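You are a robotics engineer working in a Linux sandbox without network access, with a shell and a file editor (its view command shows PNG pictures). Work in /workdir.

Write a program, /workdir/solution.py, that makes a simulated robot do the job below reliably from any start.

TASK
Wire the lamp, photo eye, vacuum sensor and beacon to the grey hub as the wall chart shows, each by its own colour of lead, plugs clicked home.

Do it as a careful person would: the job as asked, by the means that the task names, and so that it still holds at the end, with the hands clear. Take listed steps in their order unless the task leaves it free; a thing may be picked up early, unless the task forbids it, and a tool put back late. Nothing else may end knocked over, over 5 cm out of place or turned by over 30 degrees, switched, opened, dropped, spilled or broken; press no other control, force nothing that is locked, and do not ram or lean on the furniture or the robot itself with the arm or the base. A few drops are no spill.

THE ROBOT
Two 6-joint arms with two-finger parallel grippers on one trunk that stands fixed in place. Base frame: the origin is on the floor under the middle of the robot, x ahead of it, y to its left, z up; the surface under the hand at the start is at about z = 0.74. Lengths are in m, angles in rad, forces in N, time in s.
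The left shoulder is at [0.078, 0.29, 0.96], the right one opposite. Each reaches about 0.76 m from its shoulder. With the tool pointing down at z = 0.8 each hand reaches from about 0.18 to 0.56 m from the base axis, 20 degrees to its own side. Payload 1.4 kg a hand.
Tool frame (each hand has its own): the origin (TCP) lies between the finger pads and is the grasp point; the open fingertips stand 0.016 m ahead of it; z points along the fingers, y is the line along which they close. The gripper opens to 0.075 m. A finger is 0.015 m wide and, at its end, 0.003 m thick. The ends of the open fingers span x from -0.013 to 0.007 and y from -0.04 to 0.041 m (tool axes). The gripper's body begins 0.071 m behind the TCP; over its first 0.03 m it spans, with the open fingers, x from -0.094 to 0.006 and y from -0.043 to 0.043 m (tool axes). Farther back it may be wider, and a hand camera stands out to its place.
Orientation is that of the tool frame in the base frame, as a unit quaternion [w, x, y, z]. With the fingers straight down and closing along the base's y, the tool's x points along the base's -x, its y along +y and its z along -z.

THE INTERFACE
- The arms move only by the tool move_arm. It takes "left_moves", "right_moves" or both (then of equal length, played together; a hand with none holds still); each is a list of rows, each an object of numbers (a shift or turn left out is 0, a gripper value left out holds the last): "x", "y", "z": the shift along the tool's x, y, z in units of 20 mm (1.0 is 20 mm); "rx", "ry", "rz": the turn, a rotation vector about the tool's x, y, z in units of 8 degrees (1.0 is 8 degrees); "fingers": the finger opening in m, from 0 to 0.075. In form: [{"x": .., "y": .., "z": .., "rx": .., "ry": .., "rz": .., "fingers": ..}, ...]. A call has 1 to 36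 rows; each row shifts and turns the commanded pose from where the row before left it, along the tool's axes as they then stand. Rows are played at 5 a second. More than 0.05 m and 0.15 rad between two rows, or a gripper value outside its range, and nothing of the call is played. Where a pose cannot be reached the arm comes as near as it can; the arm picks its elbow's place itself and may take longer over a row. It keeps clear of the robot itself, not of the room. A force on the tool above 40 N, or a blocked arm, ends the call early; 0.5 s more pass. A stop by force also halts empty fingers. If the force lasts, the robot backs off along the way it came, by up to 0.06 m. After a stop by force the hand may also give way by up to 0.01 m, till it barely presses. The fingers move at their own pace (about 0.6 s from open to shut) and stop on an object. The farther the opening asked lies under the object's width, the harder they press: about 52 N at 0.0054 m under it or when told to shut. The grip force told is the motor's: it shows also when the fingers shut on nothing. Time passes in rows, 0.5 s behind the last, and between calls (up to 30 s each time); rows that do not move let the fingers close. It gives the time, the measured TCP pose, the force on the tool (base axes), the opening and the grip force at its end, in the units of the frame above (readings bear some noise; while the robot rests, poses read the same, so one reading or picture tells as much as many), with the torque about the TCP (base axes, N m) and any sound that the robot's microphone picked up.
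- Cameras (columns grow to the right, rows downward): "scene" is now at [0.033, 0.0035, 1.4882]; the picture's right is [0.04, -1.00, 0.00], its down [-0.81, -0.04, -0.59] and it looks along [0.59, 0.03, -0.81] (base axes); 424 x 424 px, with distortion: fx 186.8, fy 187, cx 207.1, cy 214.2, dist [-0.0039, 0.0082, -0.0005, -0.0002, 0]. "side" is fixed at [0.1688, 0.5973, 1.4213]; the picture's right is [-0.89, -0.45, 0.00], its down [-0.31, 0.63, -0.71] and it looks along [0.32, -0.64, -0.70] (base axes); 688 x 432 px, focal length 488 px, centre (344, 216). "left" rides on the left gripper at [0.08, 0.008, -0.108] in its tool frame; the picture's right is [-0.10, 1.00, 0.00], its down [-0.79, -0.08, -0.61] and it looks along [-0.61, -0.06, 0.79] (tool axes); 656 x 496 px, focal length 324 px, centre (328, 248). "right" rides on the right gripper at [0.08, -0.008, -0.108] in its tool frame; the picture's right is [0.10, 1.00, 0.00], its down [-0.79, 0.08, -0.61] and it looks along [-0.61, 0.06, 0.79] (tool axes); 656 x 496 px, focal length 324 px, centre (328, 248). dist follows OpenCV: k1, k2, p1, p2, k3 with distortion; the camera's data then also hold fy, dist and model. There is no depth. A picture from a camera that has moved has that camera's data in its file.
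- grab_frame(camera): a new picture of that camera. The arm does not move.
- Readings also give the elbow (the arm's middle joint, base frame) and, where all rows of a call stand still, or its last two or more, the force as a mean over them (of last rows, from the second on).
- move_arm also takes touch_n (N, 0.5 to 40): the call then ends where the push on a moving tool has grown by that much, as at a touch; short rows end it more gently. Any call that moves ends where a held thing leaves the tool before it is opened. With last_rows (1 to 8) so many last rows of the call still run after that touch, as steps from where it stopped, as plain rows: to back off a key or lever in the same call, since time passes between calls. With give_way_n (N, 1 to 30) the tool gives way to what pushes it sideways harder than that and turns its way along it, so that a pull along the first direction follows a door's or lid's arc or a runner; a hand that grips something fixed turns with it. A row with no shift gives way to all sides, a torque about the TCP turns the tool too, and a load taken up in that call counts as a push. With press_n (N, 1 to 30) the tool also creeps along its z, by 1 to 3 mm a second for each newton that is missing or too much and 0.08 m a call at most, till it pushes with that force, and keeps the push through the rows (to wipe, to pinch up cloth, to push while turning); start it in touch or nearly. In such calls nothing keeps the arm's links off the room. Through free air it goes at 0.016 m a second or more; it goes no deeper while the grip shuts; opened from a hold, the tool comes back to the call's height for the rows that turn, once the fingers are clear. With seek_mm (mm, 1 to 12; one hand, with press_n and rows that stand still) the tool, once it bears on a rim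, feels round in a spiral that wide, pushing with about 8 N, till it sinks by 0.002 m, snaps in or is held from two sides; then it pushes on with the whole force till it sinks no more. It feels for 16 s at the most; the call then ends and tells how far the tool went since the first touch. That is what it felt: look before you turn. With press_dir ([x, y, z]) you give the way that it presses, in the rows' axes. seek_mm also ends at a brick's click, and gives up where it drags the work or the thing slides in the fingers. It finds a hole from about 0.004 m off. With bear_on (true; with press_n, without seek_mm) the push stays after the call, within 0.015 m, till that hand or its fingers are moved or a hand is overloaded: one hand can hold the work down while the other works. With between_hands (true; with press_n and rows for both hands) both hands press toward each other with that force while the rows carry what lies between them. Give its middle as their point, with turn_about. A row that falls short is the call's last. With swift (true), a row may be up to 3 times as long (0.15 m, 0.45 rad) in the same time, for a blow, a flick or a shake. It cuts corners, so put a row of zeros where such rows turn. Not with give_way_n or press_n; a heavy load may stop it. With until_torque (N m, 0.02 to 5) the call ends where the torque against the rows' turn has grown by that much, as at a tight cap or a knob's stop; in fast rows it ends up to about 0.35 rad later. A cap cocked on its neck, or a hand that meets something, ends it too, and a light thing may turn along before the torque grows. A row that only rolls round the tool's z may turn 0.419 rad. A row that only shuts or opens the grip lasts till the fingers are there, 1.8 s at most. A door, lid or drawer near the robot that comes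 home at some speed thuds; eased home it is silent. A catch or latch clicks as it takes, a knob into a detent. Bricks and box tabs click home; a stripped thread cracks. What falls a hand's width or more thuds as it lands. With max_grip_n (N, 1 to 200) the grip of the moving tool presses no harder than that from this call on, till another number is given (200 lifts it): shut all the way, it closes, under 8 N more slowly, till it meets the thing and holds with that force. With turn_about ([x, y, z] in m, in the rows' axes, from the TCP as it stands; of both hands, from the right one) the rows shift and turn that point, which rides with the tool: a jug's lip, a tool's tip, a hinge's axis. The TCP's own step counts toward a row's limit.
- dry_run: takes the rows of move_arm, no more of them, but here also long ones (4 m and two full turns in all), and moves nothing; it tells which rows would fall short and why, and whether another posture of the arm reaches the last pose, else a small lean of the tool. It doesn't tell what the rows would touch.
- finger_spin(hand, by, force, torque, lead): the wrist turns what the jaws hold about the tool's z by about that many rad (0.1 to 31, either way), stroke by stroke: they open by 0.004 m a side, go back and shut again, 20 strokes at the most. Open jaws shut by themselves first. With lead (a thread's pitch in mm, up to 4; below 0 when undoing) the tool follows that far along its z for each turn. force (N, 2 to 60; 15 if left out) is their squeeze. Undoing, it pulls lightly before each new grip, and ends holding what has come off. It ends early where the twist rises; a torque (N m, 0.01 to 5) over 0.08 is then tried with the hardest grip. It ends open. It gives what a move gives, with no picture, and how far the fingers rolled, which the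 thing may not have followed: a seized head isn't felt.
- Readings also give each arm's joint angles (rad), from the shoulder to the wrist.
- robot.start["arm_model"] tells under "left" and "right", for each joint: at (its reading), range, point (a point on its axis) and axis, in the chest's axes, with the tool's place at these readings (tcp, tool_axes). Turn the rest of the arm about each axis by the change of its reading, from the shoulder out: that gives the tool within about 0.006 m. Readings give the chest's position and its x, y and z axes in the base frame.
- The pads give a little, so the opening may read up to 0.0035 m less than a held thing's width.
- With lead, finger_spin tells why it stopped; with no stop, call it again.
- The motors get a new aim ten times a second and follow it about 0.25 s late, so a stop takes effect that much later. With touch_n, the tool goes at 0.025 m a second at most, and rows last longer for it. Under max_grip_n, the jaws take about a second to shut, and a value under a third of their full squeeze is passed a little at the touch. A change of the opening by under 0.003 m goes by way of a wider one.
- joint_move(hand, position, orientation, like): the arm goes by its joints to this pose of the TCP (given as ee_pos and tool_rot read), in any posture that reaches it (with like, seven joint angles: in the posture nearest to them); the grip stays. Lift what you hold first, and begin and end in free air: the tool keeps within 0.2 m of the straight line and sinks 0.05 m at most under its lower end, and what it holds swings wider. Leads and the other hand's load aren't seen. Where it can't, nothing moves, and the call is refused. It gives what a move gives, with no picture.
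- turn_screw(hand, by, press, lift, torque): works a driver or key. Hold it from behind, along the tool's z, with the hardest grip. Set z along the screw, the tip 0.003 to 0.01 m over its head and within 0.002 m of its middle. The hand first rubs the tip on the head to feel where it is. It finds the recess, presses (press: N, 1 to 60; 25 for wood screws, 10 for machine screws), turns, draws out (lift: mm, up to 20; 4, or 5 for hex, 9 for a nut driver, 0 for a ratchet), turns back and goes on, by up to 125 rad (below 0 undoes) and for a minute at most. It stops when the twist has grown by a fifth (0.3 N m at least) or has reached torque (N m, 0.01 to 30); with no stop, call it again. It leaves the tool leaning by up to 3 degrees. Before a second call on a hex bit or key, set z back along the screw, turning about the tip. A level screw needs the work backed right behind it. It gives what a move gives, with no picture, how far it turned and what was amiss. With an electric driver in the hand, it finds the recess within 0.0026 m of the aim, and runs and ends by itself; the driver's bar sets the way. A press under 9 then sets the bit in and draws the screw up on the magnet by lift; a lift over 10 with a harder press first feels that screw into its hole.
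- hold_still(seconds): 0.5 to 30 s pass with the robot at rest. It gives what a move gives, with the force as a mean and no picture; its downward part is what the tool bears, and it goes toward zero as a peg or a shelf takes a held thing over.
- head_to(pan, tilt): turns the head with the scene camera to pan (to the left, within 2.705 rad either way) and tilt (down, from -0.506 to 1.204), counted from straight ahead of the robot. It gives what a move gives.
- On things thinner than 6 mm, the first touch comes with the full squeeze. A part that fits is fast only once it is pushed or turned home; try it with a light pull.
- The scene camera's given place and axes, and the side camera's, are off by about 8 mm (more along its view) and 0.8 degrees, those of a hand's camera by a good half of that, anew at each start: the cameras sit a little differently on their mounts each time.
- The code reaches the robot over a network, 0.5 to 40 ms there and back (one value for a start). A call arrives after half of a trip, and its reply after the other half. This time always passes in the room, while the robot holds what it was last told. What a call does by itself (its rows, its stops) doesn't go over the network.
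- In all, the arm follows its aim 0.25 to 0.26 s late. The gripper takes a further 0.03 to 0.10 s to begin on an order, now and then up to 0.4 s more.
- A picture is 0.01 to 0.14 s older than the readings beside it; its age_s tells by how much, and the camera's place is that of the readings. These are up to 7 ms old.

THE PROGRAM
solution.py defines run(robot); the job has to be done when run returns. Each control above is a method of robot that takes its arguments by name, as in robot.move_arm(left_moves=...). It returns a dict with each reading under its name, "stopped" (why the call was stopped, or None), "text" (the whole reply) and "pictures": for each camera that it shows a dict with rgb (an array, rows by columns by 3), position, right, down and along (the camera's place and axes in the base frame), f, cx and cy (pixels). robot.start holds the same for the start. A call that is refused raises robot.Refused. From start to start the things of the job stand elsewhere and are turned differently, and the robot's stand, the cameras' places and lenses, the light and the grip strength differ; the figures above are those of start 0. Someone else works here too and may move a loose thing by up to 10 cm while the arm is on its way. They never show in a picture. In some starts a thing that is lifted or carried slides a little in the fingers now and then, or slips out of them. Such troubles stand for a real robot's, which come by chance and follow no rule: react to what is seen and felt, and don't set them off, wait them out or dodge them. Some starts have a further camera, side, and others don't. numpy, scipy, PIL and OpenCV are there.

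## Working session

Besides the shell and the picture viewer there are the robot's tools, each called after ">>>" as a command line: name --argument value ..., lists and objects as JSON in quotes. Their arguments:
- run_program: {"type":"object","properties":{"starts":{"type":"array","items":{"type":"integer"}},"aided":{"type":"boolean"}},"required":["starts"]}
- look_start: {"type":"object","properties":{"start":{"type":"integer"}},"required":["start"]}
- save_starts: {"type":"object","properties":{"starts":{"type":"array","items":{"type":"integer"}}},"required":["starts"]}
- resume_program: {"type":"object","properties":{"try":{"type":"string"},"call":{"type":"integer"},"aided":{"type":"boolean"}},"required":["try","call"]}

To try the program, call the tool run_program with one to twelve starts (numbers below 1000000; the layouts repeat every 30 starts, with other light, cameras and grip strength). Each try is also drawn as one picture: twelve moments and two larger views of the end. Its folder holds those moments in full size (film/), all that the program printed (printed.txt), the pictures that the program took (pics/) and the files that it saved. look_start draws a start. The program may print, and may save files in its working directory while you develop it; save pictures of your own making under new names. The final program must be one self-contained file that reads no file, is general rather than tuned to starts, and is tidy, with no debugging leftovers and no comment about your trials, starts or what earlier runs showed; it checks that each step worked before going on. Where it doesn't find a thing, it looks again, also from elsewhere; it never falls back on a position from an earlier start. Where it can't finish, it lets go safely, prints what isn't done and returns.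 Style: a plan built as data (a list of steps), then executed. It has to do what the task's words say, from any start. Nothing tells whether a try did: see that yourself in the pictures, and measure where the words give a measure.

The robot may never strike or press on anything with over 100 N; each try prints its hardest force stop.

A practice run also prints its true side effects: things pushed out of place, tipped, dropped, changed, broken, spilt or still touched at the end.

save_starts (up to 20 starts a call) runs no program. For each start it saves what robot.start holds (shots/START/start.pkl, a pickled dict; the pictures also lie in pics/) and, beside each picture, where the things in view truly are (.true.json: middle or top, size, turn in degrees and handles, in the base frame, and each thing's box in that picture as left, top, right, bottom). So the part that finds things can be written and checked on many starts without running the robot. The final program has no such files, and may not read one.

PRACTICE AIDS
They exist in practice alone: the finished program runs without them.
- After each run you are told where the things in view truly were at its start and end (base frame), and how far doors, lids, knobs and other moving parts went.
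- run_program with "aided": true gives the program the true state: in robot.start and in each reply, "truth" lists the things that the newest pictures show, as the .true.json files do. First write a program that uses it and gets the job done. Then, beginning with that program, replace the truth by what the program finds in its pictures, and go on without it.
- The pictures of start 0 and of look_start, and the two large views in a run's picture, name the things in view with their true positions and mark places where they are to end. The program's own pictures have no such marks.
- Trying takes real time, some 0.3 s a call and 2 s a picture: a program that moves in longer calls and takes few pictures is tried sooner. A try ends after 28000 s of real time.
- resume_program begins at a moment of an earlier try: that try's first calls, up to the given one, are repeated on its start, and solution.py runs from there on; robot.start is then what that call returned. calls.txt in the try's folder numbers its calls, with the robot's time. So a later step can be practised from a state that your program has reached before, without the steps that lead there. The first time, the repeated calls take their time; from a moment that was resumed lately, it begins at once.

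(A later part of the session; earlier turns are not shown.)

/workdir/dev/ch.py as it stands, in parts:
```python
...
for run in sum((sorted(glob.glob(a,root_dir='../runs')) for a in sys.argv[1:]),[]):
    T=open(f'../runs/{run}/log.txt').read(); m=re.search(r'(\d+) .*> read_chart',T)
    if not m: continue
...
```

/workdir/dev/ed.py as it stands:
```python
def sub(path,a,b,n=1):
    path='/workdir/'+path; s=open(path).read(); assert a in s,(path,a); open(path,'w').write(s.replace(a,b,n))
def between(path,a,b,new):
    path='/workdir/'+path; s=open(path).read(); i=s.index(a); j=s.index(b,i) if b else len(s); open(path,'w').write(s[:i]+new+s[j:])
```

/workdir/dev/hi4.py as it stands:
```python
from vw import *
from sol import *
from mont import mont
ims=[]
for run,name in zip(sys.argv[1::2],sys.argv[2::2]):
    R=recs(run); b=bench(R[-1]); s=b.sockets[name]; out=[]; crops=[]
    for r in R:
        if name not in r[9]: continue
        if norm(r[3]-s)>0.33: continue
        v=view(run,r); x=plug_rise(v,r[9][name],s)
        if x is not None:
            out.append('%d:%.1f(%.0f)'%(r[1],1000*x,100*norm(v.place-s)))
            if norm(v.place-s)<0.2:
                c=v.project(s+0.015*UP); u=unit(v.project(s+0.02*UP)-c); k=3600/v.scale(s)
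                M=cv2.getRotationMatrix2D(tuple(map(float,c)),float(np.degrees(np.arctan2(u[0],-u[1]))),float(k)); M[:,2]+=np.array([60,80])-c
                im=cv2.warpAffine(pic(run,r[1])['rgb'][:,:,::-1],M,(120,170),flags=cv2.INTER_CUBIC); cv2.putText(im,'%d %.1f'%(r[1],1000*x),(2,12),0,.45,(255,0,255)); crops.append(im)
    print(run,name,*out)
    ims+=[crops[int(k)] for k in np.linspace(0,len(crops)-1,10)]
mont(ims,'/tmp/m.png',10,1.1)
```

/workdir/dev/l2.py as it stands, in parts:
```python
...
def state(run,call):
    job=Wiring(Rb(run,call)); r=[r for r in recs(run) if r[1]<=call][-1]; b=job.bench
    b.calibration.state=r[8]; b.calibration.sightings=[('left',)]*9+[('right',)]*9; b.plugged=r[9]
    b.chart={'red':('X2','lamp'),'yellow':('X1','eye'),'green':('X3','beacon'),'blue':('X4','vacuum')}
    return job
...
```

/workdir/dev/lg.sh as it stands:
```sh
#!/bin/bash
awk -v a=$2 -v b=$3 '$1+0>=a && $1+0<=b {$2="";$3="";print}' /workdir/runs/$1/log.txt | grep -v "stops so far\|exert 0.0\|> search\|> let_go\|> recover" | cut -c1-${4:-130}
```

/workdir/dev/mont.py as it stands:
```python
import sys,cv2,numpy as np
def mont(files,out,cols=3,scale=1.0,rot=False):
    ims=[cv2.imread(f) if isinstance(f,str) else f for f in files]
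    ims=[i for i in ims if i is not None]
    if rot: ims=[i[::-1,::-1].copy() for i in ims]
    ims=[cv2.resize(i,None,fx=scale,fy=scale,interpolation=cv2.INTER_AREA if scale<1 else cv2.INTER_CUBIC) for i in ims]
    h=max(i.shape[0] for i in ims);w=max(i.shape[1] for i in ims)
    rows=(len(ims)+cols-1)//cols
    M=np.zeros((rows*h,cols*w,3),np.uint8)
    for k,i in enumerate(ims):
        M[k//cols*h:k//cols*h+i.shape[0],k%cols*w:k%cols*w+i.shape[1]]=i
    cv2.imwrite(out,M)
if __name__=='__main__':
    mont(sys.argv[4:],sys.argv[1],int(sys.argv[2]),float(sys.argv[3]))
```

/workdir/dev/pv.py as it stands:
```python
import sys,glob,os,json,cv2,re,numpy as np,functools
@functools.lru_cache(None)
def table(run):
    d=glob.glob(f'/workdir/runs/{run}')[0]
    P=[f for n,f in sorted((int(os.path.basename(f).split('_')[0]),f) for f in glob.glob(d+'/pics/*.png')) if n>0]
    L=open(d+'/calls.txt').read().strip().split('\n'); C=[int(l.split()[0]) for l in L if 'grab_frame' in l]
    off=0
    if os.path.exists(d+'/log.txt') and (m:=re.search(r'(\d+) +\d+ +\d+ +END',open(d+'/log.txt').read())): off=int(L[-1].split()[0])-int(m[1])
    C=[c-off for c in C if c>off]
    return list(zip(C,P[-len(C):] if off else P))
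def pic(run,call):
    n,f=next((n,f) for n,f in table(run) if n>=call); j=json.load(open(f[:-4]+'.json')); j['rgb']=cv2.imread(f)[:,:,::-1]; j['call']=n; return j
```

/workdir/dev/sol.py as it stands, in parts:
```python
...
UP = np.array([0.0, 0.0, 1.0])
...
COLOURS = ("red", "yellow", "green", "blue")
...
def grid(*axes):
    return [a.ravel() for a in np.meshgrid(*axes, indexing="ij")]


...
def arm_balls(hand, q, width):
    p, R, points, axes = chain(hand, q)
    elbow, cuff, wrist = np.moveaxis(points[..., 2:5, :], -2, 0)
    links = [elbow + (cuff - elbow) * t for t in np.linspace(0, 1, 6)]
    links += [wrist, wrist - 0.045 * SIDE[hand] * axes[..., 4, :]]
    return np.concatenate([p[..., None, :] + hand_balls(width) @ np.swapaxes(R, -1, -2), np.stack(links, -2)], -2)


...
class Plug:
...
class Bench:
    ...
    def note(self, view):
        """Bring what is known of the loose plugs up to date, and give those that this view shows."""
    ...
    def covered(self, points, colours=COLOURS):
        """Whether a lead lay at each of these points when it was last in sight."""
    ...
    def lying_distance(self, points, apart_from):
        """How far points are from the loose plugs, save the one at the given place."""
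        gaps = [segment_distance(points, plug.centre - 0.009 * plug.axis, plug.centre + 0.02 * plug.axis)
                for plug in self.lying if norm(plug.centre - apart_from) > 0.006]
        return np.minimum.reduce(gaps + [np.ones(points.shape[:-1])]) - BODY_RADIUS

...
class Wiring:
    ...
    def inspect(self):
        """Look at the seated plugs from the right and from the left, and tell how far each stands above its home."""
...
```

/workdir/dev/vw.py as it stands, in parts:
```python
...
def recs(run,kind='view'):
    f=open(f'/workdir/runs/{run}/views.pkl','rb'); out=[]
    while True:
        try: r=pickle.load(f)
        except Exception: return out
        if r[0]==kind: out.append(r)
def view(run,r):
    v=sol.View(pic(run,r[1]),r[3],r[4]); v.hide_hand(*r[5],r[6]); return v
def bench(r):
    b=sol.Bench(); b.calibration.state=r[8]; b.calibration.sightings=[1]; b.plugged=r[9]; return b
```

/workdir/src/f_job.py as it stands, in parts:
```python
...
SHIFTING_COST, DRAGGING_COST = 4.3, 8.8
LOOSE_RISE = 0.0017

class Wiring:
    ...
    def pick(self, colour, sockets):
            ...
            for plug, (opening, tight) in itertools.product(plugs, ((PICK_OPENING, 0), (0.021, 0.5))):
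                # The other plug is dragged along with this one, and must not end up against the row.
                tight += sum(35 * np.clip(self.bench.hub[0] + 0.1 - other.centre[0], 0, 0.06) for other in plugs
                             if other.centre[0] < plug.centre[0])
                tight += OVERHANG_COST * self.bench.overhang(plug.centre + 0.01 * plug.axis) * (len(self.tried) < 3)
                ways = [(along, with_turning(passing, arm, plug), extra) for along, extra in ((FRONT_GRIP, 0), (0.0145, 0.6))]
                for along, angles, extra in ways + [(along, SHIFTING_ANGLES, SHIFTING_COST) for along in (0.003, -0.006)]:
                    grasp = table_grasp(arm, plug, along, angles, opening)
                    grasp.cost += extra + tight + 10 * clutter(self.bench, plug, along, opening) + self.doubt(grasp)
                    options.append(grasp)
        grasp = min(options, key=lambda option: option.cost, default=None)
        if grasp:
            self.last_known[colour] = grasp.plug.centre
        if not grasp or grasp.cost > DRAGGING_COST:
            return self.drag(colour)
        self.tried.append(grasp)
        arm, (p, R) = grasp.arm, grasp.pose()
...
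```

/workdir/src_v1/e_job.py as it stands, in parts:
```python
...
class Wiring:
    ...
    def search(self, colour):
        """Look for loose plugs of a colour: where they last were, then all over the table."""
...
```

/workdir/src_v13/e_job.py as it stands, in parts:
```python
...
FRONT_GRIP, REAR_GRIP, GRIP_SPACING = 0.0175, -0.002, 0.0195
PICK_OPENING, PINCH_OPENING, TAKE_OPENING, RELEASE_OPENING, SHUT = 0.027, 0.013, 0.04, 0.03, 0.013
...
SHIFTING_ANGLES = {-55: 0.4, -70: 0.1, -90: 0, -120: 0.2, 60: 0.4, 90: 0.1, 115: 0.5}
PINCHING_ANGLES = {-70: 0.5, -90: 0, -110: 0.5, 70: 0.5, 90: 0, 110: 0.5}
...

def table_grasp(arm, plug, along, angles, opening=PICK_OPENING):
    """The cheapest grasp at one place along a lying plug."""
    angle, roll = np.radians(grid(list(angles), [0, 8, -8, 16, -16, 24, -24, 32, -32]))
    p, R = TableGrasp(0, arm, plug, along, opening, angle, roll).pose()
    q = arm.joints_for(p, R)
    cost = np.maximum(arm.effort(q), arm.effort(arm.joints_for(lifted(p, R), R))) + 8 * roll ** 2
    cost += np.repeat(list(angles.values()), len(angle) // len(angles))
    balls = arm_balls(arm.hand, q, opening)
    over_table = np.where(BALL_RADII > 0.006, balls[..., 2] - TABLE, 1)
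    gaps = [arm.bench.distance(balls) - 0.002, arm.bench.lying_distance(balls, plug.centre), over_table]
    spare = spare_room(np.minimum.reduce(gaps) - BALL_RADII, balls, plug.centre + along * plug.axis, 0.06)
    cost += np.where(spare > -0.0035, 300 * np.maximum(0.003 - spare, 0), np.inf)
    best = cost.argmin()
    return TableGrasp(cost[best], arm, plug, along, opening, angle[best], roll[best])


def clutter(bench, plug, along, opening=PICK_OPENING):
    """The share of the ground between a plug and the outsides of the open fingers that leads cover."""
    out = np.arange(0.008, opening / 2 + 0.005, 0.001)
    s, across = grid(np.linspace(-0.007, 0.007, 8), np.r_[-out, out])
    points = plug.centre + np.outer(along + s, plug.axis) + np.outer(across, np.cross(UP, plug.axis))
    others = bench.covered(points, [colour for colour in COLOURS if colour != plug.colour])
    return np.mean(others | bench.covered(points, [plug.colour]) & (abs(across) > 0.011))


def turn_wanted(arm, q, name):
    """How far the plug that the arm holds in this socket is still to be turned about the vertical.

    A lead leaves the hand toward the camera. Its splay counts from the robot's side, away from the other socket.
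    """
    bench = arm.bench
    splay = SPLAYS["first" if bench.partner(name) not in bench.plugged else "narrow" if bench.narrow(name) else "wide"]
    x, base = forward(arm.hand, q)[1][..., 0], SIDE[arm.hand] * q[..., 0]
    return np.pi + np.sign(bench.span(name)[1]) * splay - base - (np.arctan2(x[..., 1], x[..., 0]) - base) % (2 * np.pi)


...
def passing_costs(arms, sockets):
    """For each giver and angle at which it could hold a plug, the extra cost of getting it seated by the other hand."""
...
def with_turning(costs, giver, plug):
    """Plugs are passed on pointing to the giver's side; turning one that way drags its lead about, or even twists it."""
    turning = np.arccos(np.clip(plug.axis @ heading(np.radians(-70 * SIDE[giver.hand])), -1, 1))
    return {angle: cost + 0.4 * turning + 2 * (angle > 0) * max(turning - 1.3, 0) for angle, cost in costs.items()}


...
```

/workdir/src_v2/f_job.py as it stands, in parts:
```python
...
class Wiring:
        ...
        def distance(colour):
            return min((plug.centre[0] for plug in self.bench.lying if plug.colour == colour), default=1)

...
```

```bash
cd /workdir/dev; python3 hi4.py 055_start357 X2 055_start331 X3; cat /workdir/src/d_arm.py
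```

```text
055_start357 X2 367:0.3(28) 370:0.2(16) 378:0.7(20) 421:-0.9(27) 495:-0.5(32) 518:0.8(31) 574:2.0(14) 583:2.6(17) 640:0.3(29)
055_start331 X3 291:-1.1(18) 297:-1.4(22) 408:-0.8(28) 424:-0.9(32) 472:-1.0(13) 480:-0.6(16) 490:-1.2(27) 502:-0.9(31) 557:0.7(29)


# ---------------------------------------------------------------- the arms

STIFFNESS = np.array([75.0, 75.0, 75.0, 20.0, 20.0, 8.0])
FRICTION = np.array([0.002, 0.008, 0.004, 0.002, 0.002, 0.003])
ROW_SHIFT, ROW_TURN, MOST_ROWS = 0.02, np.radians(8), 36
GRIP_RANGE = (0.0105, 0.015)
CLEAR_SIGHT = unit(np.array([-0.33, 0.0, 0.944]))


class Arm:
    """One arm. Poses and joint angles are true ones unless they are called readings or aims."""

    def __init__(self, robot, hand, bench):
        self.robot, self.hand, self.bench = robot, hand, bench
        self.calibration = bench.calibration
        self.reply = robot.start
        self.aim, self.astray = self.reading(), False
        self.wound = np.zeros(6)
        self.other = None
        self.held = self.gripped = None
        self.setbacks, self.dice = 0, np.random.default_rng(0)

    def reading(self):
        w, x, y, z = self.reply[f"{self.hand}_tool_rot"]
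        return np.array(self.reply[f"{self.hand}_ee_pos"]), Rotation.from_quat([x, y, z, w]).as_matrix()

    @property
    def width(self):
        return self.reply[f"{self.hand}_width"]

    @property
    def force(self):
        return np.array(self.reply.get(f"{self.hand}_mean force", self.reply[f"{self.hand}_force"]))

    @property
    def lag(self):
        return norm(self.aim[0] - self.reading()[0])

    @property
    def pose(self):
        return self.calibration.poses(self.hand, inverse(self.hand, *self.reading()), self.calibration.state)[0]

    @property
    def joints(self):
        return self.joints_for(*self.pose)

    def joints_for(self, p, R):
        return inverse(self.hand, p - R @ self.calibration.tool_shift(self.hand), R)

    def readings_at(self, q):
        return q - self.calibration.joint_error(self.hand, q)

    def aim_for(self, q):
        return forward(self.hand, self.readings_at(q))

    def sprung(self, readings, push, point):
        """The joint aims with which the joints' springs push down at a point that is given in tool axes."""
        p, R, points, axes = chain(self.hand, readings)
        torque = np.cross(axes, (p + R @ point)[..., None, :] - points) @ (-push * UP)
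        return np.clip(readings + torque / STIFFNESS, JOINT_LOW, JOINT_HIGH)

    def margin(self, q):
        offsets = self.calibration.state[Calibration.PART[self.hand]][:6]
        return np.minimum(joint_margin(q), joint_margin(q - offsets))

    def effort(self, q):
        """A cost for postures: the way there, joints near their limits, a straight elbow, and variety after setbacks."""
        margin = self.margin(q)
        cost = 0.15 * norm(q - self.joints) + 3 * np.maximum(0.25 - margin, 0) + 3 * np.maximum(0.9 - q[..., 2], 0)
        return np.where(margin > 0.07, cost + 0.3 * min(self.setbacks, 4) * self.dice.random(cost.shape), np.inf)

    def room(self, q, width, travelling=False):
        """The gap between each ball of the arm and what stands round it."""
        return self.bench.distance(arm_balls(self.hand, q, width), travelling) - BALL_RADII

    def fits(self, p, R):
        """Whether the camera, the wrist and the forearm are in the clear with the tool at this pose."""
        return self.room(self.joints_for(p, R), self.width)[BALL_RADII > 0.025].min() > 0.002

    def travel_gap(self, q, width):
        mine, theirs = arm_balls(self.hand, q, width), arm_balls(self.other.hand, self.other.joints, self.other.width)
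        return np.minimum(self.bench.distance(mine, True) - BALL_RADII, gaps_between(mine, theirs)).min(-1)

    def listen(self, reply):
        for line in re.findall("^heard.*", reply["text"], re.MULTILINE):
            self.bench.heard.update(re.findall("snap|pop", line))
        return reply

    def play(self, aims, width=None, rest=0):
        """Send the tool through these aims, one to a row."""
        aims = [self.aim, *aims]
        aims += aims[-1:] * rest
        for first in range(0, len(aims) - 1, MOST_ROWS):
            p, R = map(np.array, zip(*aims[first:first + MOST_ROWS + 1]))
            back = np.swapaxes(R[:-1], 1, 2)
            steps = np.c_[apply(back, np.diff(p, axis=0)) / ROW_SHIFT, rotvec(back @ R[1:]) / ROW_TURN].round(9)
            rows = [dict(zip(("x", "y", "z", "rx", "ry", "rz"), step)) for step in steps.tolist()]
            if width is not None:
                rows[0]["fingers"] = float(width)
            try:
                self.reply = self.other.reply = self.listen(self.robot.move_arm(**{f"{self.hand}_moves": rows}))
            except self.robot.Refused as refusal:
                raise Setback(str(refusal)) from refusal
            if self.reply["stopped"]:
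                self.aim, self.astray = self.reading(), True
                raise Setback(self.reply["stopped"])
            if short := re.search(r"row (\d+):.*?short by ([\d.]+) m", self.reply["text"]):
                row = int(short[1])
                self.aim, self.astray = (p[row] - float(short[2]) * unit(p[row] - p[row - 1]), R[row]), True
                raise OutOfReach(f"the {self.hand} arm cannot go on")
            self.aim = p[-1], R[-1]
            for step in np.diff(inverse(self.hand, p, R), axis=0):
                self.wound = np.clip(self.wound + step, -FRICTION, FRICTION)

    def anchor(self):
        """Rows are relative, and the robot drops what it cannot reach of them; so agree on the aim afresh."""
        if not self.astray:
            return
        aim, told = self.reading(), [list(self.reply[f"{self.hand}_{name}"]) for name in ("ee_pos", "tool_rot", "joint angles")]
        with suppress(self.robot.Refused):
            reply = self.robot.joint_move(hand=self.hand, position=told[0], orientation=told[1], like=told[2])
            self.reply = self.other.reply = self.listen(reply)
            self.aim, self.astray, self.wound = aim, False, np.zeros(6)
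        if self.lag > 0.02 and norm(self.force) < 6:
            self.aim = self.reading()

    def follow(self, path, step, width=None, rest=0):
        """Play a dense path of aims in rows no longer than `step`."""
        p, R = path
        turns = norm(rotvec(np.swapaxes(R[:-1], 1, 2) @ R[1:]))
        swings = abs(np.diff(inverse(self.hand, p, R), axis=0)).max(-1)
        length = np.cumsum(np.maximum.reduce([norm(np.diff(p, axis=0)) / step, turns / 0.12, swings / (4 * step + 0.03)]))
        marks = np.linspace(0, length[-1], int(length[-1]) + 2)[1:-1]
        self.play([(p[i], R[i]) for i in [*np.searchsorted(length, marks) + 1, -1]], width, rest)

    def aim_at(self, p, R, step=0.012, width=None, rest=0):
        share = np.linspace(0, 1, 300)[:, None]
        before, axes = self.aim
        self.follow((before + share * (p - before), axes @ turn(share * rotvec(axes.T @ R))), step, width, rest)

    def slide(self, p, R, step=0.012, width=None, rest=0):
        """Move the tool in a straight line."""
        self.aim_at(*self.aim_for(self.joints_for(p, R)), step, width, rest)

    def sweep(self, poses):
        self.play([self.aim_for(self.joints_for(*pose)) for pose in poses])

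    def shift(self, offset, step=0.012, rest=0):
        self.aim_at(self.aim[0] + offset, self.aim[1], step, rest=rest)

    def draw(self, poses, most_lag):
        """Slide through these poses while there is room and nothing holds the hand back; tell how many it has got to."""
        for count, pose in enumerate(poses):
            if not self.fits(*pose):
                return count
            self.slide(*pose)
            if norm((self.aim[0] - self.reading()[0]) * [1, 1, 0.5]) > most_lag:
                return count
        return len(poses)

    def settle(self, p, R, tolerance, way, slack, steps=6):
        """Lead the aim on until the soft joints have brought the tool to this pose, within `slack` along the way."""
        wanted, axes = self.aim_for(self.joints_for(p, R))
        force = self.force
        for _ in range(steps):
            at, turned = self.reading()
            miss, twist = wanted - at, rotvec(axes @ turned.T)
            miss -= way * (miss @ way if abs(miss @ way) < slack else np.copysign(slack / 2, miss @ way))
            if norm(miss) < tolerance and norm(twist) < 0.025:
                return
            step = inverse(self.hand, at + miss, turn(0.8 * twist) @ turned) - inverse(self.hand, at, turned)
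            unwinding = np.where(abs(step) > 0.002, np.copysign(FRICTION, step) - self.wound, 0)
            gain = 1.0 if norm(miss) > 0.006 else 0.85
            self.aim_at(*forward(self.hand, inverse(self.hand, *self.aim) + gain * step + unwinding), 0.008)
            if self.lag > 0.025 or norm(self.force - force) > 18:
                self.aim_at(*self.reading())
                raise Setback(f"the {self.hand} hand is held back")

    def route(self, goal, width):
        """A path of joint angles that keeps clear: straight for the tool or the joints, bent aside if need be."""
        start = self.joints
        need = min(0.02, self.travel_gap(np.array([start, goal]), width).min() - 0.003)

        def path(straight, bend, count):
            share = np.linspace(0, 1, count)[:, None]
            p, R = forward(self.hand, start + share * (goal - start))
            p = p + straight * (p[0] + share * (p[-1] - p[0]) - p)
            return inverse(self.hand, p + np.minimum(1, 2 * np.sin(np.pi * share)) * bend, R)

        lowest = (arm_balls(self.hand, path(1, 0, 6)[1:-1], width)[..., 2] - BALL_RADII).min()
        lift = np.clip(OVER_LEADS - lowest, 0, min(0.06, 0.15 * norm(goal - start)))
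        bends = np.transpose(grid([0, 0.05, -0.05, 0.11], [0, 0.08, -0.08], sorted({0, lift, 0.03, 0.07, 0.13})))
        least_margin = min(0.05, self.margin(np.array([start, goal])).min() - 0.01)
        for bend, straight in itertools.product(bends[np.argsort(norm(bends - lift * UP))], (1, 0.5, 0)):
            q = path(straight, bend, 40)
            if self.margin(q).min() > least_margin and self.travel_gap(q, width).min() > need:
                return path(straight, bend, 900)
        raise Setback(f"no clear way for the {self.hand} arm")

    def travel(self, goal, width=None, rest=1):
        self.anchor()
        p, R = self.aim_for(self.route(goal, max(self.width, width or 0)))
        fade = np.linspace(1, 0, len(p))[:, None]
        path = p + fade * (self.aim[0] - p[0]), turn(fade * rotvec(self.aim[1] @ R[0].T)) @ R
        self.follow(path, 0.025 if self.held else 0.038, width, rest)
        if self.lag > 0.025:
            self.follow((path[0][::-1], path[1][::-1]), 0.025, rest=2)
            self.astray, self.setbacks = True, max(self.setbacks, 2)
            raise Setback(f"the {self.hand} hand is held back")

    def grip(self, width):
        self.play([], width, rest=3)

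    def take(self, plug):
        """Close on a plug that is at this pose, and tell whether the fingers hold just that."""
        local = plug.seen_from(*self.pose)
        self.grip(0)
        if GRIP_RANGE[0] < self.width < GRIP_RANGE[1]:
            self.held = self.gripped = Plug(plug.colour, local.centre * [1, 0, 1], unit(local.axis * [1, 0, 1]))
        return self.held is not None

    def check_held(self, view):
        """Measure how the plug sits between the fingers: about as it was gripped, unless it has clearly slid."""
        if self.width < GRIP_RANGE[0]:
            raise Setback("the plug has left the fingers")
        p, R = view.tool
        slide, sink, tip = grid(np.arange(-9, 10) * 0.0015, np.arange(-4, 5) * 0.0015, np.arange(-8, 9) * 0.08)
        tipped = turn(np.outer(tip, [0, 1, 0]))
        axes = tipped @ self.gripped.axis
        centres = PAD + tipped @ (self.gripped.centre - PAD) + slide[:, None] * axes + sink[:, None] * np.cross(axes, [0, 1, 0])
        scores = plug_scores(view, self.held.colour, p + centres @ R.T, axes @ R.T, 0.0011)
        scores -= 5 * abs(slide) + 15 * abs(sink) + 0.3 * abs(tip)
        near, far = (Plug(self.held.colour, centres[k], axes[k]).moved(p, R)
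                     for k in (np.argmax(scores - (tip != 0) - (abs(slide) > 0.005)), scores.argmax()))
        plug, share = fit_plug(view, near, self.gripped.moved(p, R), R, [0.0015, 0.0003, 0.0015], [0.02, 0.006, 0.02])
        if share < 0.85:
            slid, better = fit_plug(view, far, far, R, [0.0015, 0.0003, 0.0015], [0.08, 0.006, 0.08])
            end_on = slid.axis @ unit(slid.centre - view.place) > 0.975
            needed = 0.5 if share < 0.28 else 1 if end_on else 0.7 if share < 0.5 else 0.88
            if better > max(share + 0.15, needed):
                plug, share, self.gripped = slid, better, slid.seen_from(p, R)
        if share > 0.5:
            self.held = plug.seen_from(p, R)

    def park(self, lift=0):
        place = np.array([0.28 + lift / 2, -0.35 * SIDE[self.hand], 0.98 + lift])
        goal = inverse(self.hand, place, turn([0, -6 * lift, 0]) @ FINGERS_DOWN)
        if norm(goal - self.joints) > 0.2:
            self.travel(goal, rest=0)

    def exert(self, push, point):
        self.astray = True
        with suppress(OutOfReach):
            self.aim_at(*forward(self.hand, self.sprung(inverse(self.hand, *self.reading()), push, point)), 0.007, rest=2)

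    def rub(self, p, R, reach, point):
        """Lead the tool round this pose in a spiral at its present height, pushing down lightly."""
        share = np.r_[0, 0, np.linspace(0.25, 1, 32), 0, 0]
        places = p * [1, 1, 0] + self.pose[0][2] * UP + reach * share[:, None] * heading(9 * np.pi * share)
        aims = list(zip(*forward(self.hand, self.sprung(self.readings_at(self.joints_for(places, R)), 5, point))))
        with suppress(OutOfReach):
            self.aim_at(*aims[0])
            self.play(aims)

    def picture(self):
        return self.listen(self.robot.grab_frame(camera=self.hand))["pictures"][self.hand]

    def look(self, learn=False):
        """Take a picture; with `learn`, the rings in it first improve the calibration."""
        picture, calibration = self.picture(), self.calibration
        place, axes = nominal_mount(self.hand)
        R = picture_axes(picture) @ axes.T
        q = inverse(self.hand, picture["position"] - R @ place, R)
        tool, camera = calibration.poses(self.hand, q, calibration.state)
        view = View(picture, *camera)
        view.hide_hand(*tool, self.width)

        def add(rings):
            calibration.add(self.hand, q, view.focal, rings)
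            view.tool, (view.place, view.axes) = calibration.poses(self.hand, q, calibration.state)

        if learn and self.sighting_count() < 5:
            if not (rings := calibration.match(self.hand, q, view)):
                return view
            add(rings)
            calibration.sightings.pop()
        if learn:
            found = [find_ring(view, socket, 0.008) for socket in calibration.sockets.values()]
            if rings := {k: view.project(ring) - view.middle for k, ring in enumerate(found) if ring is not None}:
                add(rings)
        return view

    def sighting_count(self):
        return sum(sighting[0] == self.hand for sighting in self.calibration.sightings)

    def viewpoints(self, target, distances, leans):
        """Postures in the clear from which the camera sees the target."""
        distance, lean, toward, roll = grid(distances, leans, np.arange(8) * np.pi / 4, np.arange(12) * np.pi / 6)
        level = turn([0, np.arcsin(-CLEAR_SIGHT[0]), 0]) @ FINGERS_DOWN
        R = turn(heading(toward) * lean[:, None]) @ turn(roll[:, None] * UP) @ level
        p = target - distance[:, None] * (R @ CLEAR_SIGHT) - R @ nominal_mount(self.hand)[0]
        q = self.joints_for(p, R)
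        good = np.flatnonzero((self.margin(q) > 0.12) & ((lean > 0) | (toward == 0)))
        good = good[self.travel_gap(q[good], OPEN) > (0.025 if self.sighting_count() > 3 else 0.045)]
        if not len(good):
            raise Setback(f"the {self.hand} camera cannot get a view")
        return q[good]

    def best_viewpoint(self, target, distance, sight, like=None):
        """The cost and the posture for looking at a place about along `sight`, if wanted with tool axes like the given ones."""
        q = self.viewpoints(target, [distance, distance + 0.04], [0, 0.2, 0.4, 0.65])
        R = forward(self.hand, q)[1]
        askew = norm(R @ CLEAR_SIGHT - sight)
        cost = self.effort(q) + 2 * askew + 2 * askew ** 2
        if like is not None:
            cost += 1.2 * norm(rotvec(like.T @ R))
        return cost.min(), q[cost.argmin()]

    def look_at(self, target, distance, sight, like=None):
        self.other.park()
        self.travel(self.best_viewpoint(target, distance, sight, like)[1], OPEN)
        return self.look(learn=True)
```

View /tmp/m.png

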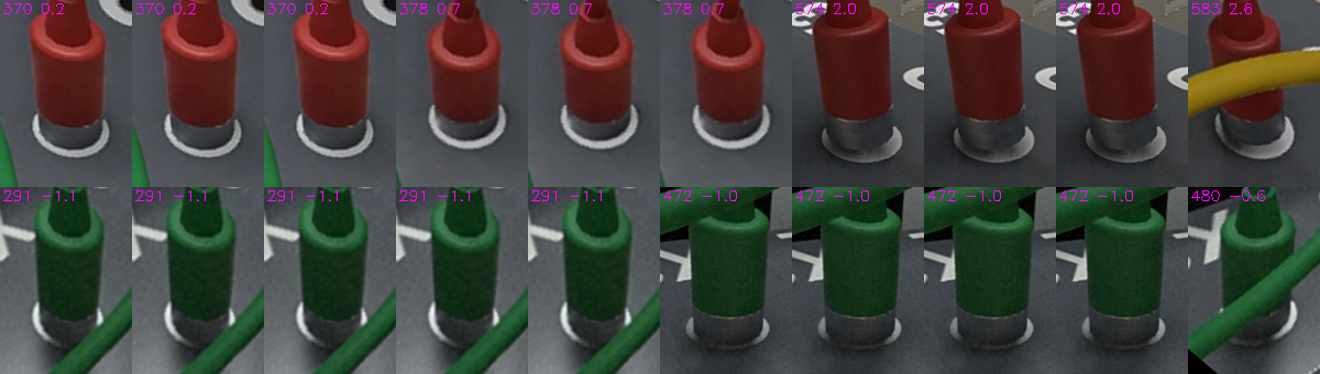

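```bash
cd /workdir; dev/lg.sh 055_start357 225 300 170 | head -80
```

```text
233   grip left w 13.0 F [-0.4 -0.3 0.9] at [0.518 0.173 0.756] z [ 0.01 -0. -1. ]
235   fit share 1.00 moved [-0.4 -1.2 -0.8]
235   held left a -88.9 s 17.3 off -3.2 w 13.0
235   > pass_over left [-0.032 0.796 1.19 1.104 0.865 0.921] -0.002 0.000 [-0.592 0.775 0.224]
237   fit share 1.00 moved [ 0.9 -0.2 -0.8]
237   held left a -89.7 s 17.6 off -2.9 w 12.8
241   fit share 0.57 moved [-2.8 -0.5 3.8]
243   fit share 0.89 moved [-3.8 -1.9 3.8]
251   grip right w 12.8 F [-0.4 -0.7 0.8] at [0.48 0.15 0.931] z [ 0.62 0.62 -0.47]
254   > seat right X3 .
258   fit share 0.56 moved [ 0.1 -0.4 0. ]
258   fit share 0.56 moved [ 0.1 -0.4 0. ] SLID
258   held right a 0.1 s -2.1 off -0.4 w 12.8
260   fit share 0.67 moved [ 0.5 -0.7 -0.6]
260   fit share 0.61 moved [ 0.4 -0.3 -0.3] SLID
260   held right a 0.1 s -2.8 off -0.0 w 12.8
262   fit share 0.44 moved [ 0.1 -0.2 0.1]
262   fit share 0.44 moved [ 0.2 -0.4 -0.2] SLID
262   held right a 0.1 s -2.8 off -0.0 w 12.8
267   exert -11.0 F [ 0.1 -0.7 8.6] pin [ 0. -1.1 4.8] tilt 0.2
268   TEXT ['heard: snap']
268   exert -20.0 F [ 0.6 -1.3 19.2] pin [-0.1 -2. -0.3] tilt 0.4
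272   > pick green {'beacon': 5}
273   anchor right lag 11.1 moved [0.6 0. 0.6]
276   seen g [0.556 0.197 0.746] yaw 18 oh 0.0
276   grasp left cost 4.9 s -6.0 open 27 a -70 roll -8 [0.556 0.197 0.746] oh 0.0
279   fit share 0.95 moved [-2.6 1.9 -2. ]
285   grip left w 12.8 F [-0.6 -0.2 2.1] at [0.545 0.197 0.753] z [ 0.37 -0.02 -0.93]
287   fit share 0.88 moved [ 0.1 -0.1 -1.9]
287   held left a -64.9 s -4.2 off -0.5 w 12.5
287   > put_down left {'beacon': 5}
292   > pick green {'beacon': 5}
294   seen g [0.53 0.218 0.746] yaw 32 oh 0.0
294   grasp left cost 4.6 s 3.0 open 27 a -70 roll 0 [0.53 0.218 0.746] oh 0.0
297   fit share 0.95 moved [-3.6 -3.3 -1.2]
```

```bash
cd /workdir; dev/lg.sh 055_start348 236 262 170 | head -40; cd dev; cat mz.py; cat l2.py; ls ../runs/055_start348/pics | grep -E "^2[3-6].*png"
```

```text
236   anchor left lag 9.8 moved [ 0.1 -0.3 -0.5]
238   seen
240   seen yygbb [ 0.383 -0.008 0.747] yaw -83 oh 0.0
240   grasp left cost 2.7 s 17.5 open 27 a -90 roll 8 [ 0.383 -0.008 0.747] oh 0.0
243   fit share 1.00 moved [ 0.2 -0.4 -1.8]
253   grip left w 13.2 F [ 1. -1.4 2. ] at [ 0.386 -0.026 0.759] z [ 0.15 0.02 -0.99]
255   fit share 0.83 moved [ 0.6 -1.4 -1.8]
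255   fit share 0.91 moved [0.2 0.2 0.5] SLID
255   held left a -87.1 s 17.3 off -3.8 w 13.2
255   > pass_over left [0.318 0.823 1.234 0.885 0.708 0.912] -0.002 0.000 [-0.125 0.967 0.224]
257   fit share 0.97 moved [ 1.1 -1.1 -2.3]
257   held left a -88.0 s 17.2 off -3.9 w 13.2
259   TEXT ['heard: thud']
261   fit share 0.97 moved [-4.6 -2.6 0.7]
import cv2,sys,numpy as np
from pv import pic,table
from mont import mont
ims=[]
for a in sys.argv[3:]:
    if '_' in a: run=a; C=[c for c,f in table(run)]; continue
    c=next(n for n in C if n>=int(a)); im=pic(run,c)['rgb'][:380,:,::-1].copy(); cv2.putText(im,run+' %d'%c,(3,18),0,.6,(255,0,255),2); ims.append(im)
mont(ims,'/tmp/m.png',int(sys.argv[1]),float(sys.argv[2]))
import sys,time
from vw import *
from sol import *
class Rb:
    def __init__(s,run,call):
        W=np.loadtxt(f'../runs/{run}/wrench.txt'); s.start={'time':0}
        for h,sd in SIDE.items():
            w=W[(W[:,1]==sd)&(W[:,0]<=call)][-1]; p,R=forward(h,w[[2,3,5,6,7,8]]); x,y,z,ww=Rotation.from_matrix(R).as_quat()
            s.start.update({h+'_ee_pos':p,h+'_tool_rot':[ww,x,y,z],h+'_width':w[-1],h+'_force':[0,0,0]})
def state(run,call):
    job=Wiring(Rb(run,call)); r=[r for r in recs(run) if r[1]<=call][-1]; b=job.bench
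    b.calibration.state=r[8]; b.calibration.sightings=[('left',)]*9+[('right',)]*9; b.plugged=r[9]
    b.chart={'red':('X2','lamp'),'yellow':('X1','eye'),'green':('X3','beacon'),'blue':('X4','vacuum')}
    return job
if __name__=='__main__':
    job=state('042_start202',400); a=job.arm('right'); print(seating_costs(a.other,{'eye':0}))
    for ang,s,off in ((108.8,17.8,-2.3),(108.9,14.9,-.8),(111,17.5,0),(111,17.5,-2.5),(109,17.5,2),(105,17.5,0)):
        h=plug_in_hand('yellow',np.radians(ang),s/1000); h.centre=h.centre+off/1000*np.cross(h.axis,[0,1,0]); a.held=h; out=[]
        for sp in (.0195,.0215,.0235):
            sol.GRIP_SPACING=sp; t=time.time(); r=plan_passing(a,{'eye':0}); out.append((r and round(np.degrees(r[2])),round(time.time()-t,1)))
        print(ang,s,round(1000*np.cross(h.axis,PAD-h.centre)[1],1),out)
233_left.png
235_left.png
247_left.png
249_left.png
```

```bash
cd /workdir/dev; python3 mz.py 2 0.9 055_start348 240 243 255 257
```

```text
(no output)
```

View /tmp/m.png

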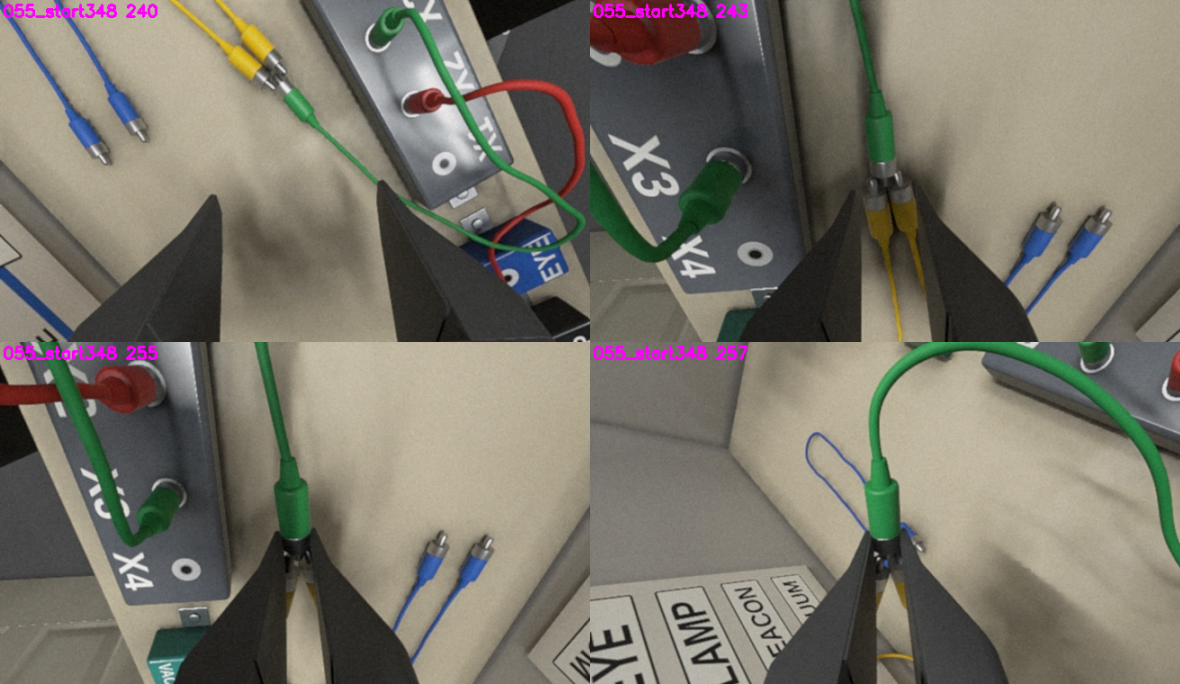

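```bash
cd /workdir; cat dev/ed.py; cat > dev/e.py <<'EOF'
from ed import *
sub('src/e_job.py','''    gaps = [arm.bench.distance(balls) - 0.002, arm.bench.lying_distance(balls, plug.centre), over_table]
''','''    gaps = [arm.bench.distance(balls) - 0.002, over_table]
    gaps += [arm.bench.lying_distance(at, plug.centre) for at in (balls, arm_balls(arm.hand, q, SHUT))]
''')
sub('src/f_job.py','LOOSE_RISE = 0.0017','LOOSE_RISE = 0.0007')
EOF
cd dev; cat > t348.py <<'EOF'
from l2 import *
run='055_start348'; job=state(run,240); b=job.bench
r=[r for r in recs(run) if r[1]==240][0]; plugs=[p for p in b.note(view(run,r)) if p.colour=='green']
for arm,passing in passing_costs(job.arms,{'beacon':0}).items():
    for plug in plugs:
        for op in (PICK_OPENING,.021):
            for along,ang in ((FRONT_GRIP,with_turning(passing,arm,plug)),(.0145,with_turning(passing,arm,plug)),(.003,SHIFTING_ANGLES)):
                g=table_grasp(arm,plug,along,ang,op); print(arm.hand,op,along,round(g.cost,1),round(np.degrees(g.angle)),round(np.degrees(g.roll)),end=' | ')
            print()
EOF
python3 t348.py; python3 e.py; cd ..; dev/build.sh; cd dev; python3 t348.py
```

```text
def sub(path,a,b,n=1):
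    path='/workdir/'+path; s=open(path).read(); assert a in s,(path,a); open(path,'w').write(s.replace(a,b,n))
def between(path,a,b,new):
    path='/workdir/'+path; s=open(path).read(); i=s.index(a); j=s.index(b,i) if b else len(s); open(path,'w').write(s[:i]+new+s[j:])
left 0.027 0.0175 2.7 -90 8 | left 0.027 0.0145 2.3 -90 8 | left 0.027 0.003 0.3 -90 0 | 
left 0.021 0.0175 3.2 -90 8 | left 0.021 0.0145 2.7 -90 8 | left 0.021 0.003 0.3 -90 0 | 
right 0.027 0.0175 inf -105 0 | right 0.027 0.0145 inf -105 0 | right 0.027 0.003 0.4 90 0 | 
right 0.021 0.0175 inf -105 0 | right 0.021 0.0145 inf -105 0 | right 0.021 0.003 0.4 90 0 | 
left 0.027 0.0175 3.6 -90 8 | left 0.027 0.0145 3.1 -90 8 | left 0.027 0.003 0.3 -90 0 | 
left 0.021 0.0175 3.6 -90 8 | left 0.021 0.0145 3.1 -90 8 | left 0.021 0.003 0.3 -90 0 | 
right 0.027 0.0175 inf -105 0 | right 0.027 0.0145 inf -105 0 | right 0.027 0.003 0.4 90 0 | 
right 0.021 0.0175 inf -105 0 | right 0.021 0.0145 inf -105 0 | right 0.021 0.003 0.4 90 0 | 
```

```bash
cd /workdir; diff -r src src_v13; grep -n "BALL" src/a_core.py | head; grep -n "def arm_balls" -B14 -A16 src/a_core.py
```

```text
diff -r src/e_job.py src_v13/e_job.py
74,75c74
<     gaps = [arm.bench.distance(balls) - 0.002, over_table]
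<     gaps += [arm.bench.lying_distance(at, plug.centre) for at in (balls, arm_balls(arm.hand, q, SHUT))]
---
>     gaps = [arm.bench.distance(balls) - 0.002, arm.bench.lying_distance(balls, plug.centre), over_table]
diff -r src/f_job.py src_v13/f_job.py
9c9
< LOOSE_RISE = 0.0007
---
> LOOSE_RISE = 0.0017
164:FINGER_BALLS = np.array([
168:HAND_BALLS = np.array(
172:BALL_RADII = np.r_[FINGER_BALLS[:, 3], FINGER_BALLS[:, 3], HAND_BALLS[:, 3], ARM_RADII]
176:    finger = FINGER_BALLS[:, :3] + [0, width / 2, 0]
177:    return np.vstack([finger, finger * [1, -1, 1], HAND_BALLS[:, :3]])
191:    return (np.sqrt(abs(squares)) - BALL_RADII).min(-1) - BALL_RADII
166-    [-1, 4, -14, 7], [-23, 4, -12, 7], [-3, 8, -30, 10], [-20, 8, -30, 10], [-34, 6, -26, 8],
167-    [-6, 11, -50, 14], [-28, 11, -50, 14], [-48, 9, -42, 11], [-68, 11, -54, 12]]) / 1000
168-HAND_BALLS = np.array(
169-    [[x, y, -86, 21] for x in (-78, -44, -10) for y in (-28, 0, 28)]
170-    + [[-44, 0, -125, 36], [15, 0, -128, 14], [40, 0, -128, 14], [62, 0, -128, 14], [88, 0, -118, 28]]) / 1000
171-ARM_RADII = [0.06, 0.05, 0.045, 0.045, 0.045, 0.052, 0.04, 0.04]
172-BALL_RADII = np.r_[FINGER_BALLS[:, 3], FINGER_BALLS[:, 3], HAND_BALLS[:, 3], ARM_RADII]
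173-
174-
175-def hand_balls(width):
176-    finger = FINGER_BALLS[:, :3] + [0, width / 2, 0]
177-    return np.vstack([finger, finger * [1, -1, 1], HAND_BALLS[:, :3]])
178-
179-
180:def arm_balls(hand, q, width):
181-    p, R, points, axes = chain(hand, q)
182-    elbow, cuff, wrist = np.moveaxis(points[..., 2:5, :], -2, 0)
183-    links = [elbow + (cuff - elbow) * t for t in np.linspace(0, 1, 6)]
184-    links += [wrist, wrist - 0.045 * SIDE[hand] * axes[..., 4, :]]
185-    return np.concatenate([p[..., None, :] + hand_balls(width) @ np.swapaxes(R, -1, -2), np.stack(links, -2)], -2)
186-
187-
188-def gaps_between(mine, theirs):
189-    """The gap between each ball of one arm and the other arm."""
190-    squares = dot(mine, mine)[..., None] + dot(theirs, theirs)[..., None, :] - 2 * mine @ np.swapaxes(theirs, -1, -2)
191-    return (np.sqrt(abs(squares)) - BALL_RADII).min(-1) - BALL_RADII
192-
193-
194-def grasp_axes(axis, closing, angle):
195-    """Tool axes that close along `closing`, with `axis` turned by `angle` from z toward x."""
196-    angle = np.asarray(angle)[..., None]
```

```bash
cd /workdir; cat > dev/e.py <<'EOF'
from ed import *
sub('src/e_job.py','''for at in (balls, arm_balls(arm.hand, q, SHUT))]''','''for at in (balls, arm_balls(arm.hand, q, 0))]''')
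EOF
cd dev; python3 e.py; cd ..; dev/build.sh; cd dev; cat > t348.py <<'EOF'
from l2 import *
import re,glob,inspect
from multiprocessing import Pool
src=inspect.getsource(sol.table_grasp).replace('(balls, arm_balls(arm.hand, q, 0))','(balls,)').replace('def table_grasp','def old_grasp'); exec(src,sol.__dict__)
def one(run):
    out=[]; col=None; n=0; R=recs(run)
    for l in open(f'../runs/{run}/log.txt'):
        if m:=re.search(r'> pick (\w+) (\{.*\})',l): col,socks=m[1],eval(m[2])
        if col and ' seen ' in l and 'yaw' in l:
            call=int(l.split()[0]); job=state(run,call); b=job.bench
            r=[r for r in R if r[1]==call][0]; plugs=[p for p in b.note(view(run,r)) if p.colour==col]; res=[]
            if not plugs: continue
            pc=passing_costs(job.arms,socks); n+=1
            for f in (sol.old_grasp,sol.table_grasp):
                o=[]
                for arm,passing in pc.items():
                    for k,plug in enumerate(plugs):
                        for op,t in ((PICK_OPENING,0),(.021,.5)):
                            for along,ang,e in ((FRONT_GRIP,with_turning(passing,arm,plug),0),(.0145,with_turning(passing,arm,plug),.6),(.003,SHIFTING_ANGLES,4.3),(-.006,SHIFTING_ANGLES,4.3)):
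                                g=f(arm,plug,along,ang,op); o.append((round(float(g.cost)+t+e,1),arm.hand[0],k,along,round(np.degrees(g.angle))))
                pin=min(round(float(f(arm,Plug(col,p.centre-.026*p.axis-.002*UP,p.axis),0,PINCHING_ANGLES,op).cost),1) for p in plugs for arm in job.arms for op in (.022,.013))
                res.append((min(o),pin))
            if res[0][0]!=res[1][0] or res[1][1]-res[0][1]>.3: out.append(f'{run} {call} {col} {res}')
            col=None
    return n,out
with Pool(4) as P:
    X=P.map(one,[d.split('/')[-1] for d in sorted(glob.glob('../runs/055_*'))])
print(sum(n for n,_ in X)); print('\n'.join(sum((o for _,o in X),[])[:25]))
EOF
nproc; time OMP_NUM_THREADS=1 timeout 550 python3 t348.py
```

```text
2
154
055_start331 114 red [((2.4, 'r', 0, 0.0175, 111), 0.2), ((2.4, 'r', 0, 0.0175, 111), 1.1)]
055_start331 246 green [((0.2, 'l', 0, 0.0175, -105), 0.1), ((0.2, 'l', 0, 0.0175, -105), 0.4)]
055_start331 288 yellow [((1.3, 'r', 0, 0.0175, -105), 0.2), ((1.3, 'r', 0, 0.0175, -105), 0.9)]
055_start331 334 yellow [((2.6, 'r', 0, 0.0145, -90), 0.1), ((2.6, 'r', 0, 0.0145, -90), 0.5)]
055_start337 69 red [((0.8, 'r', 0, 0.0175, -105), 0.3), ((0.8, 'r', 0, 0.0175, -105), 1.2)]
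055_start337 119 red [((1.1, 'r', 0, 0.0175, 111), 0.2), ((1.1, 'r', 0, 0.0175, 111), 1.0)]
055_start337 217 green [((4.8, 'l', 0, -0.006, -70), 0.8), ((4.8, 'l', 0, -0.006, -70), 1.7)]
055_start337 236 green [((4.6, 'l', 0, -0.006, -70), 0.1), ((4.6, 'l', 0, -0.006, -70), 1.6)]
055_start337 263 green [((0.5, 'l', 0, 0.0175, -105), 0.1), ((0.5, 'l', 0, 0.0175, -105), 0.6)]
055_start337 270 green [((1.1, 'l', 0, 0.0175, -90), 0.1), ((1.1, 'l', 0, 0.0175, -90), 1.5)]
055_start337 390 yellow [((1.3, 'r', 0, 0.0175, -90), 0.2), ((1.3, 'r', 0, 0.0175, -90), 1.4)]
055_start337 444 blue [((0.9, 'l', 1, 0.0175, 111), 0.4), ((0.9, 'l', 1, 0.0175, 111), 0.9)]
055_start339 168 green [((1.0, 'r', 0, 0.0175, 111), 0.6), ((1.0, 'r', 0, 0.0175, 111), 0.9)]
055_start339 322 yellow [((0.9, 'l', 1, 0.0175, 111), 0.1), ((0.9, 'l', 1, 0.0175, 111), 1.3)]
055_start339 389 yellow [((4.7, 'l', 0, -0.006, -70), 0.8), ((4.7, 'l', 0, -0.006, -70), 1.6)]
055_start339 409 yellow [((2.5, 'l', 0, 0.0175, -90), 0.4), ((2.5, 'l', 0, 0.0175, -90), 1.7)]
055_start339 455 blue [((2.4, 'l', 0, 0.0175, 125), 0.1), ((2.4, 'l', 0, 0.0175, 125), 0.6)]
055_start339 532 blue [((0.9, 'l', 0, 0.0175, 111), 0.1), ((0.9, 'l', 0, 0.0175, 111), 0.9)]
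055_start341 127 red [((0.8, 'r', 0, 0.0175, 111), 0.2), ((0.8, 'r', 0, 0.0175, 111), 1.1)]
055_start341 179 green [((2.3, 'r', 0, 0.0175, -105), 0.3), ((2.3, 'r', 0, 0.0175, -105), 1.3)]
055_start341 228 green [((0.9, 'l', 0, 0.0175, -105), 0.3), ((0.9, 'l', 0, 0.0175, -105), 1.0)]
055_start341 361 yellow [((4.6, 'l', 0, -0.006, -90), 0.3), ((4.6, 'l', 0, -0.006, -90), 1.6)]
055_start341 381 yellow [((1.9, 'r', 0, 0.0175, -90), 0.9), ((1.9, 'r', 0, 0.0175, -90), inf)]
055_start346 244 green [((4.7, 'l', 0, -0.006, -70), 0.8), ((4.7, 'l', 0, -0.006, -70), 1.5)]
055_start346 260 green [((4.0, 'l', 0, 0.0145, -90), 0.4), ((4.0, 'l', 0, 0.0145, -90), 1.9)]
real	0m49.008s
user	1m33.980s
sys	0m1.176s
```

```bash
cd /workdir; cp src_v13/e_job.py src/e_job.py; cat > dev/e.py <<'EOF'
from ed import *
between('src/e_job.py','def clutter','def turn_wanted','''def clutter(bench, plug, along, opening):
    """A cost for the leads and plugs that the fingers would take along with a plug."""
    out = np.arange(0.008, opening / 2 + 0.005, 0.001)
    s, across = grid(np.linspace(-0.007, 0.007, 8), np.r_[-out, out])
    points = plug.centre + np.outer(along + s, plug.axis) + np.outer(across, np.cross(UP, plug.axis))
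    others = bench.covered(points, [colour for colour in COLOURS if colour != plug.colour])
    end_to_end = bench.lying_distance(plug.centre + (along + 0.008) * plug.axis, plug.centre) < 0.005
    return 10 * np.mean(others | bench.covered(points, [plug.colour]) & (abs(across) > 0.011)) + 3 * end_to_end


''')
sub('src/f_job.py','10 * clutter(','clutter(')
EOF
cd dev; python3 e.py; cd ..; dev/build.sh; grep -n "clutter" src/*.py; cd dev; cat > t348.py <<'EOF'
from l2 import *
import re,glob
from multiprocessing import Pool
def one(run):
    out=[]; col=None; n=0; R=recs(run)
    for l in open(f'../runs/{run}/log.txt'):
        if m:=re.search(r'> pick (\w+) (\{.*\})',l): col=m[1]
        if col and ' seen ' in l and 'yaw' in l:
            call=int(l.split()[0]); job=state(run,call); b=job.bench
            r=[r for r in R if r[1]==call][0]; plugs=[p for p in b.note(view(run,r)) if p.colour==col]; n+=1
            for p in plugs:
                d=[round(1000*float(b.lying_distance(p.centre+(a+.008)*p.axis,p.centre)),1) for a in (.0175,.0145,.003)]
                if d[0]<8: out.append(f'{run} {call} {col} {d} {clutter(b,p,.0175,.027):.1f}')
            col=None
    return n,out
with Pool(2) as P:
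    X=P.map(one,[d.split('/')[-1] for d in sorted(glob.glob('../runs/05[15]_*'))])
print(sum(n for n,_ in X)); print('\n'.join(sum((o for _,o in X),[])[:25]))
EOF
time OMP_NUM_THREADS=1 timeout 550 python3 t348.py
```

```text
src/e_job.py:81:def clutter(bench, plug, along, opening):
src/f_job.py:165:                    grasp.cost += extra + tight + clutter(self.bench, plug, along, opening) + self.doubt(grasp)
313
051_start305 230 green [5.7, 8.5, 11.7] 0.0
051_start305 329 yellow [-1.3, 1.3, 11.4] 5.7
051_start314 333 yellow [4.1, 7.0, 18.0] 3.0
051_start317 128 green [7.0, 8.4, 13.7] 1.1
051_start317 148 green [7.7, 7.7, 12.4] 0.0
051_start317 429 yellow [1.3, 4.2, 15.6] 3.0
051_start328 347 yellow [4.4, 7.0, 17.6] 3.0
055_start331 334 yellow [6.0, 8.1, 17.8] 0.0
055_start347 129 green [7.6, 8.5, 12.0] 0.2
055_start347 210 red [7.8, 7.7, 8.9] 1.4
055_start347 415 yellow [-0.9, 1.7, 12.2] 4.6
055_start348 123 red [3.7, 6.1, 16.6] 4.1
055_start348 240 green [2.3, 4.1, 13.7] 3.0
055_start354 137 red [4.0, 3.7, 6.8] 3.0
055_start355 399 yellow [7.9, 7.5, 10.0] 4.4
055_start359 127 red [7.3, 7.4, 9.6] 0.0
real	0m21.778s
user	0m39.810s
sys	0m0.862s
```

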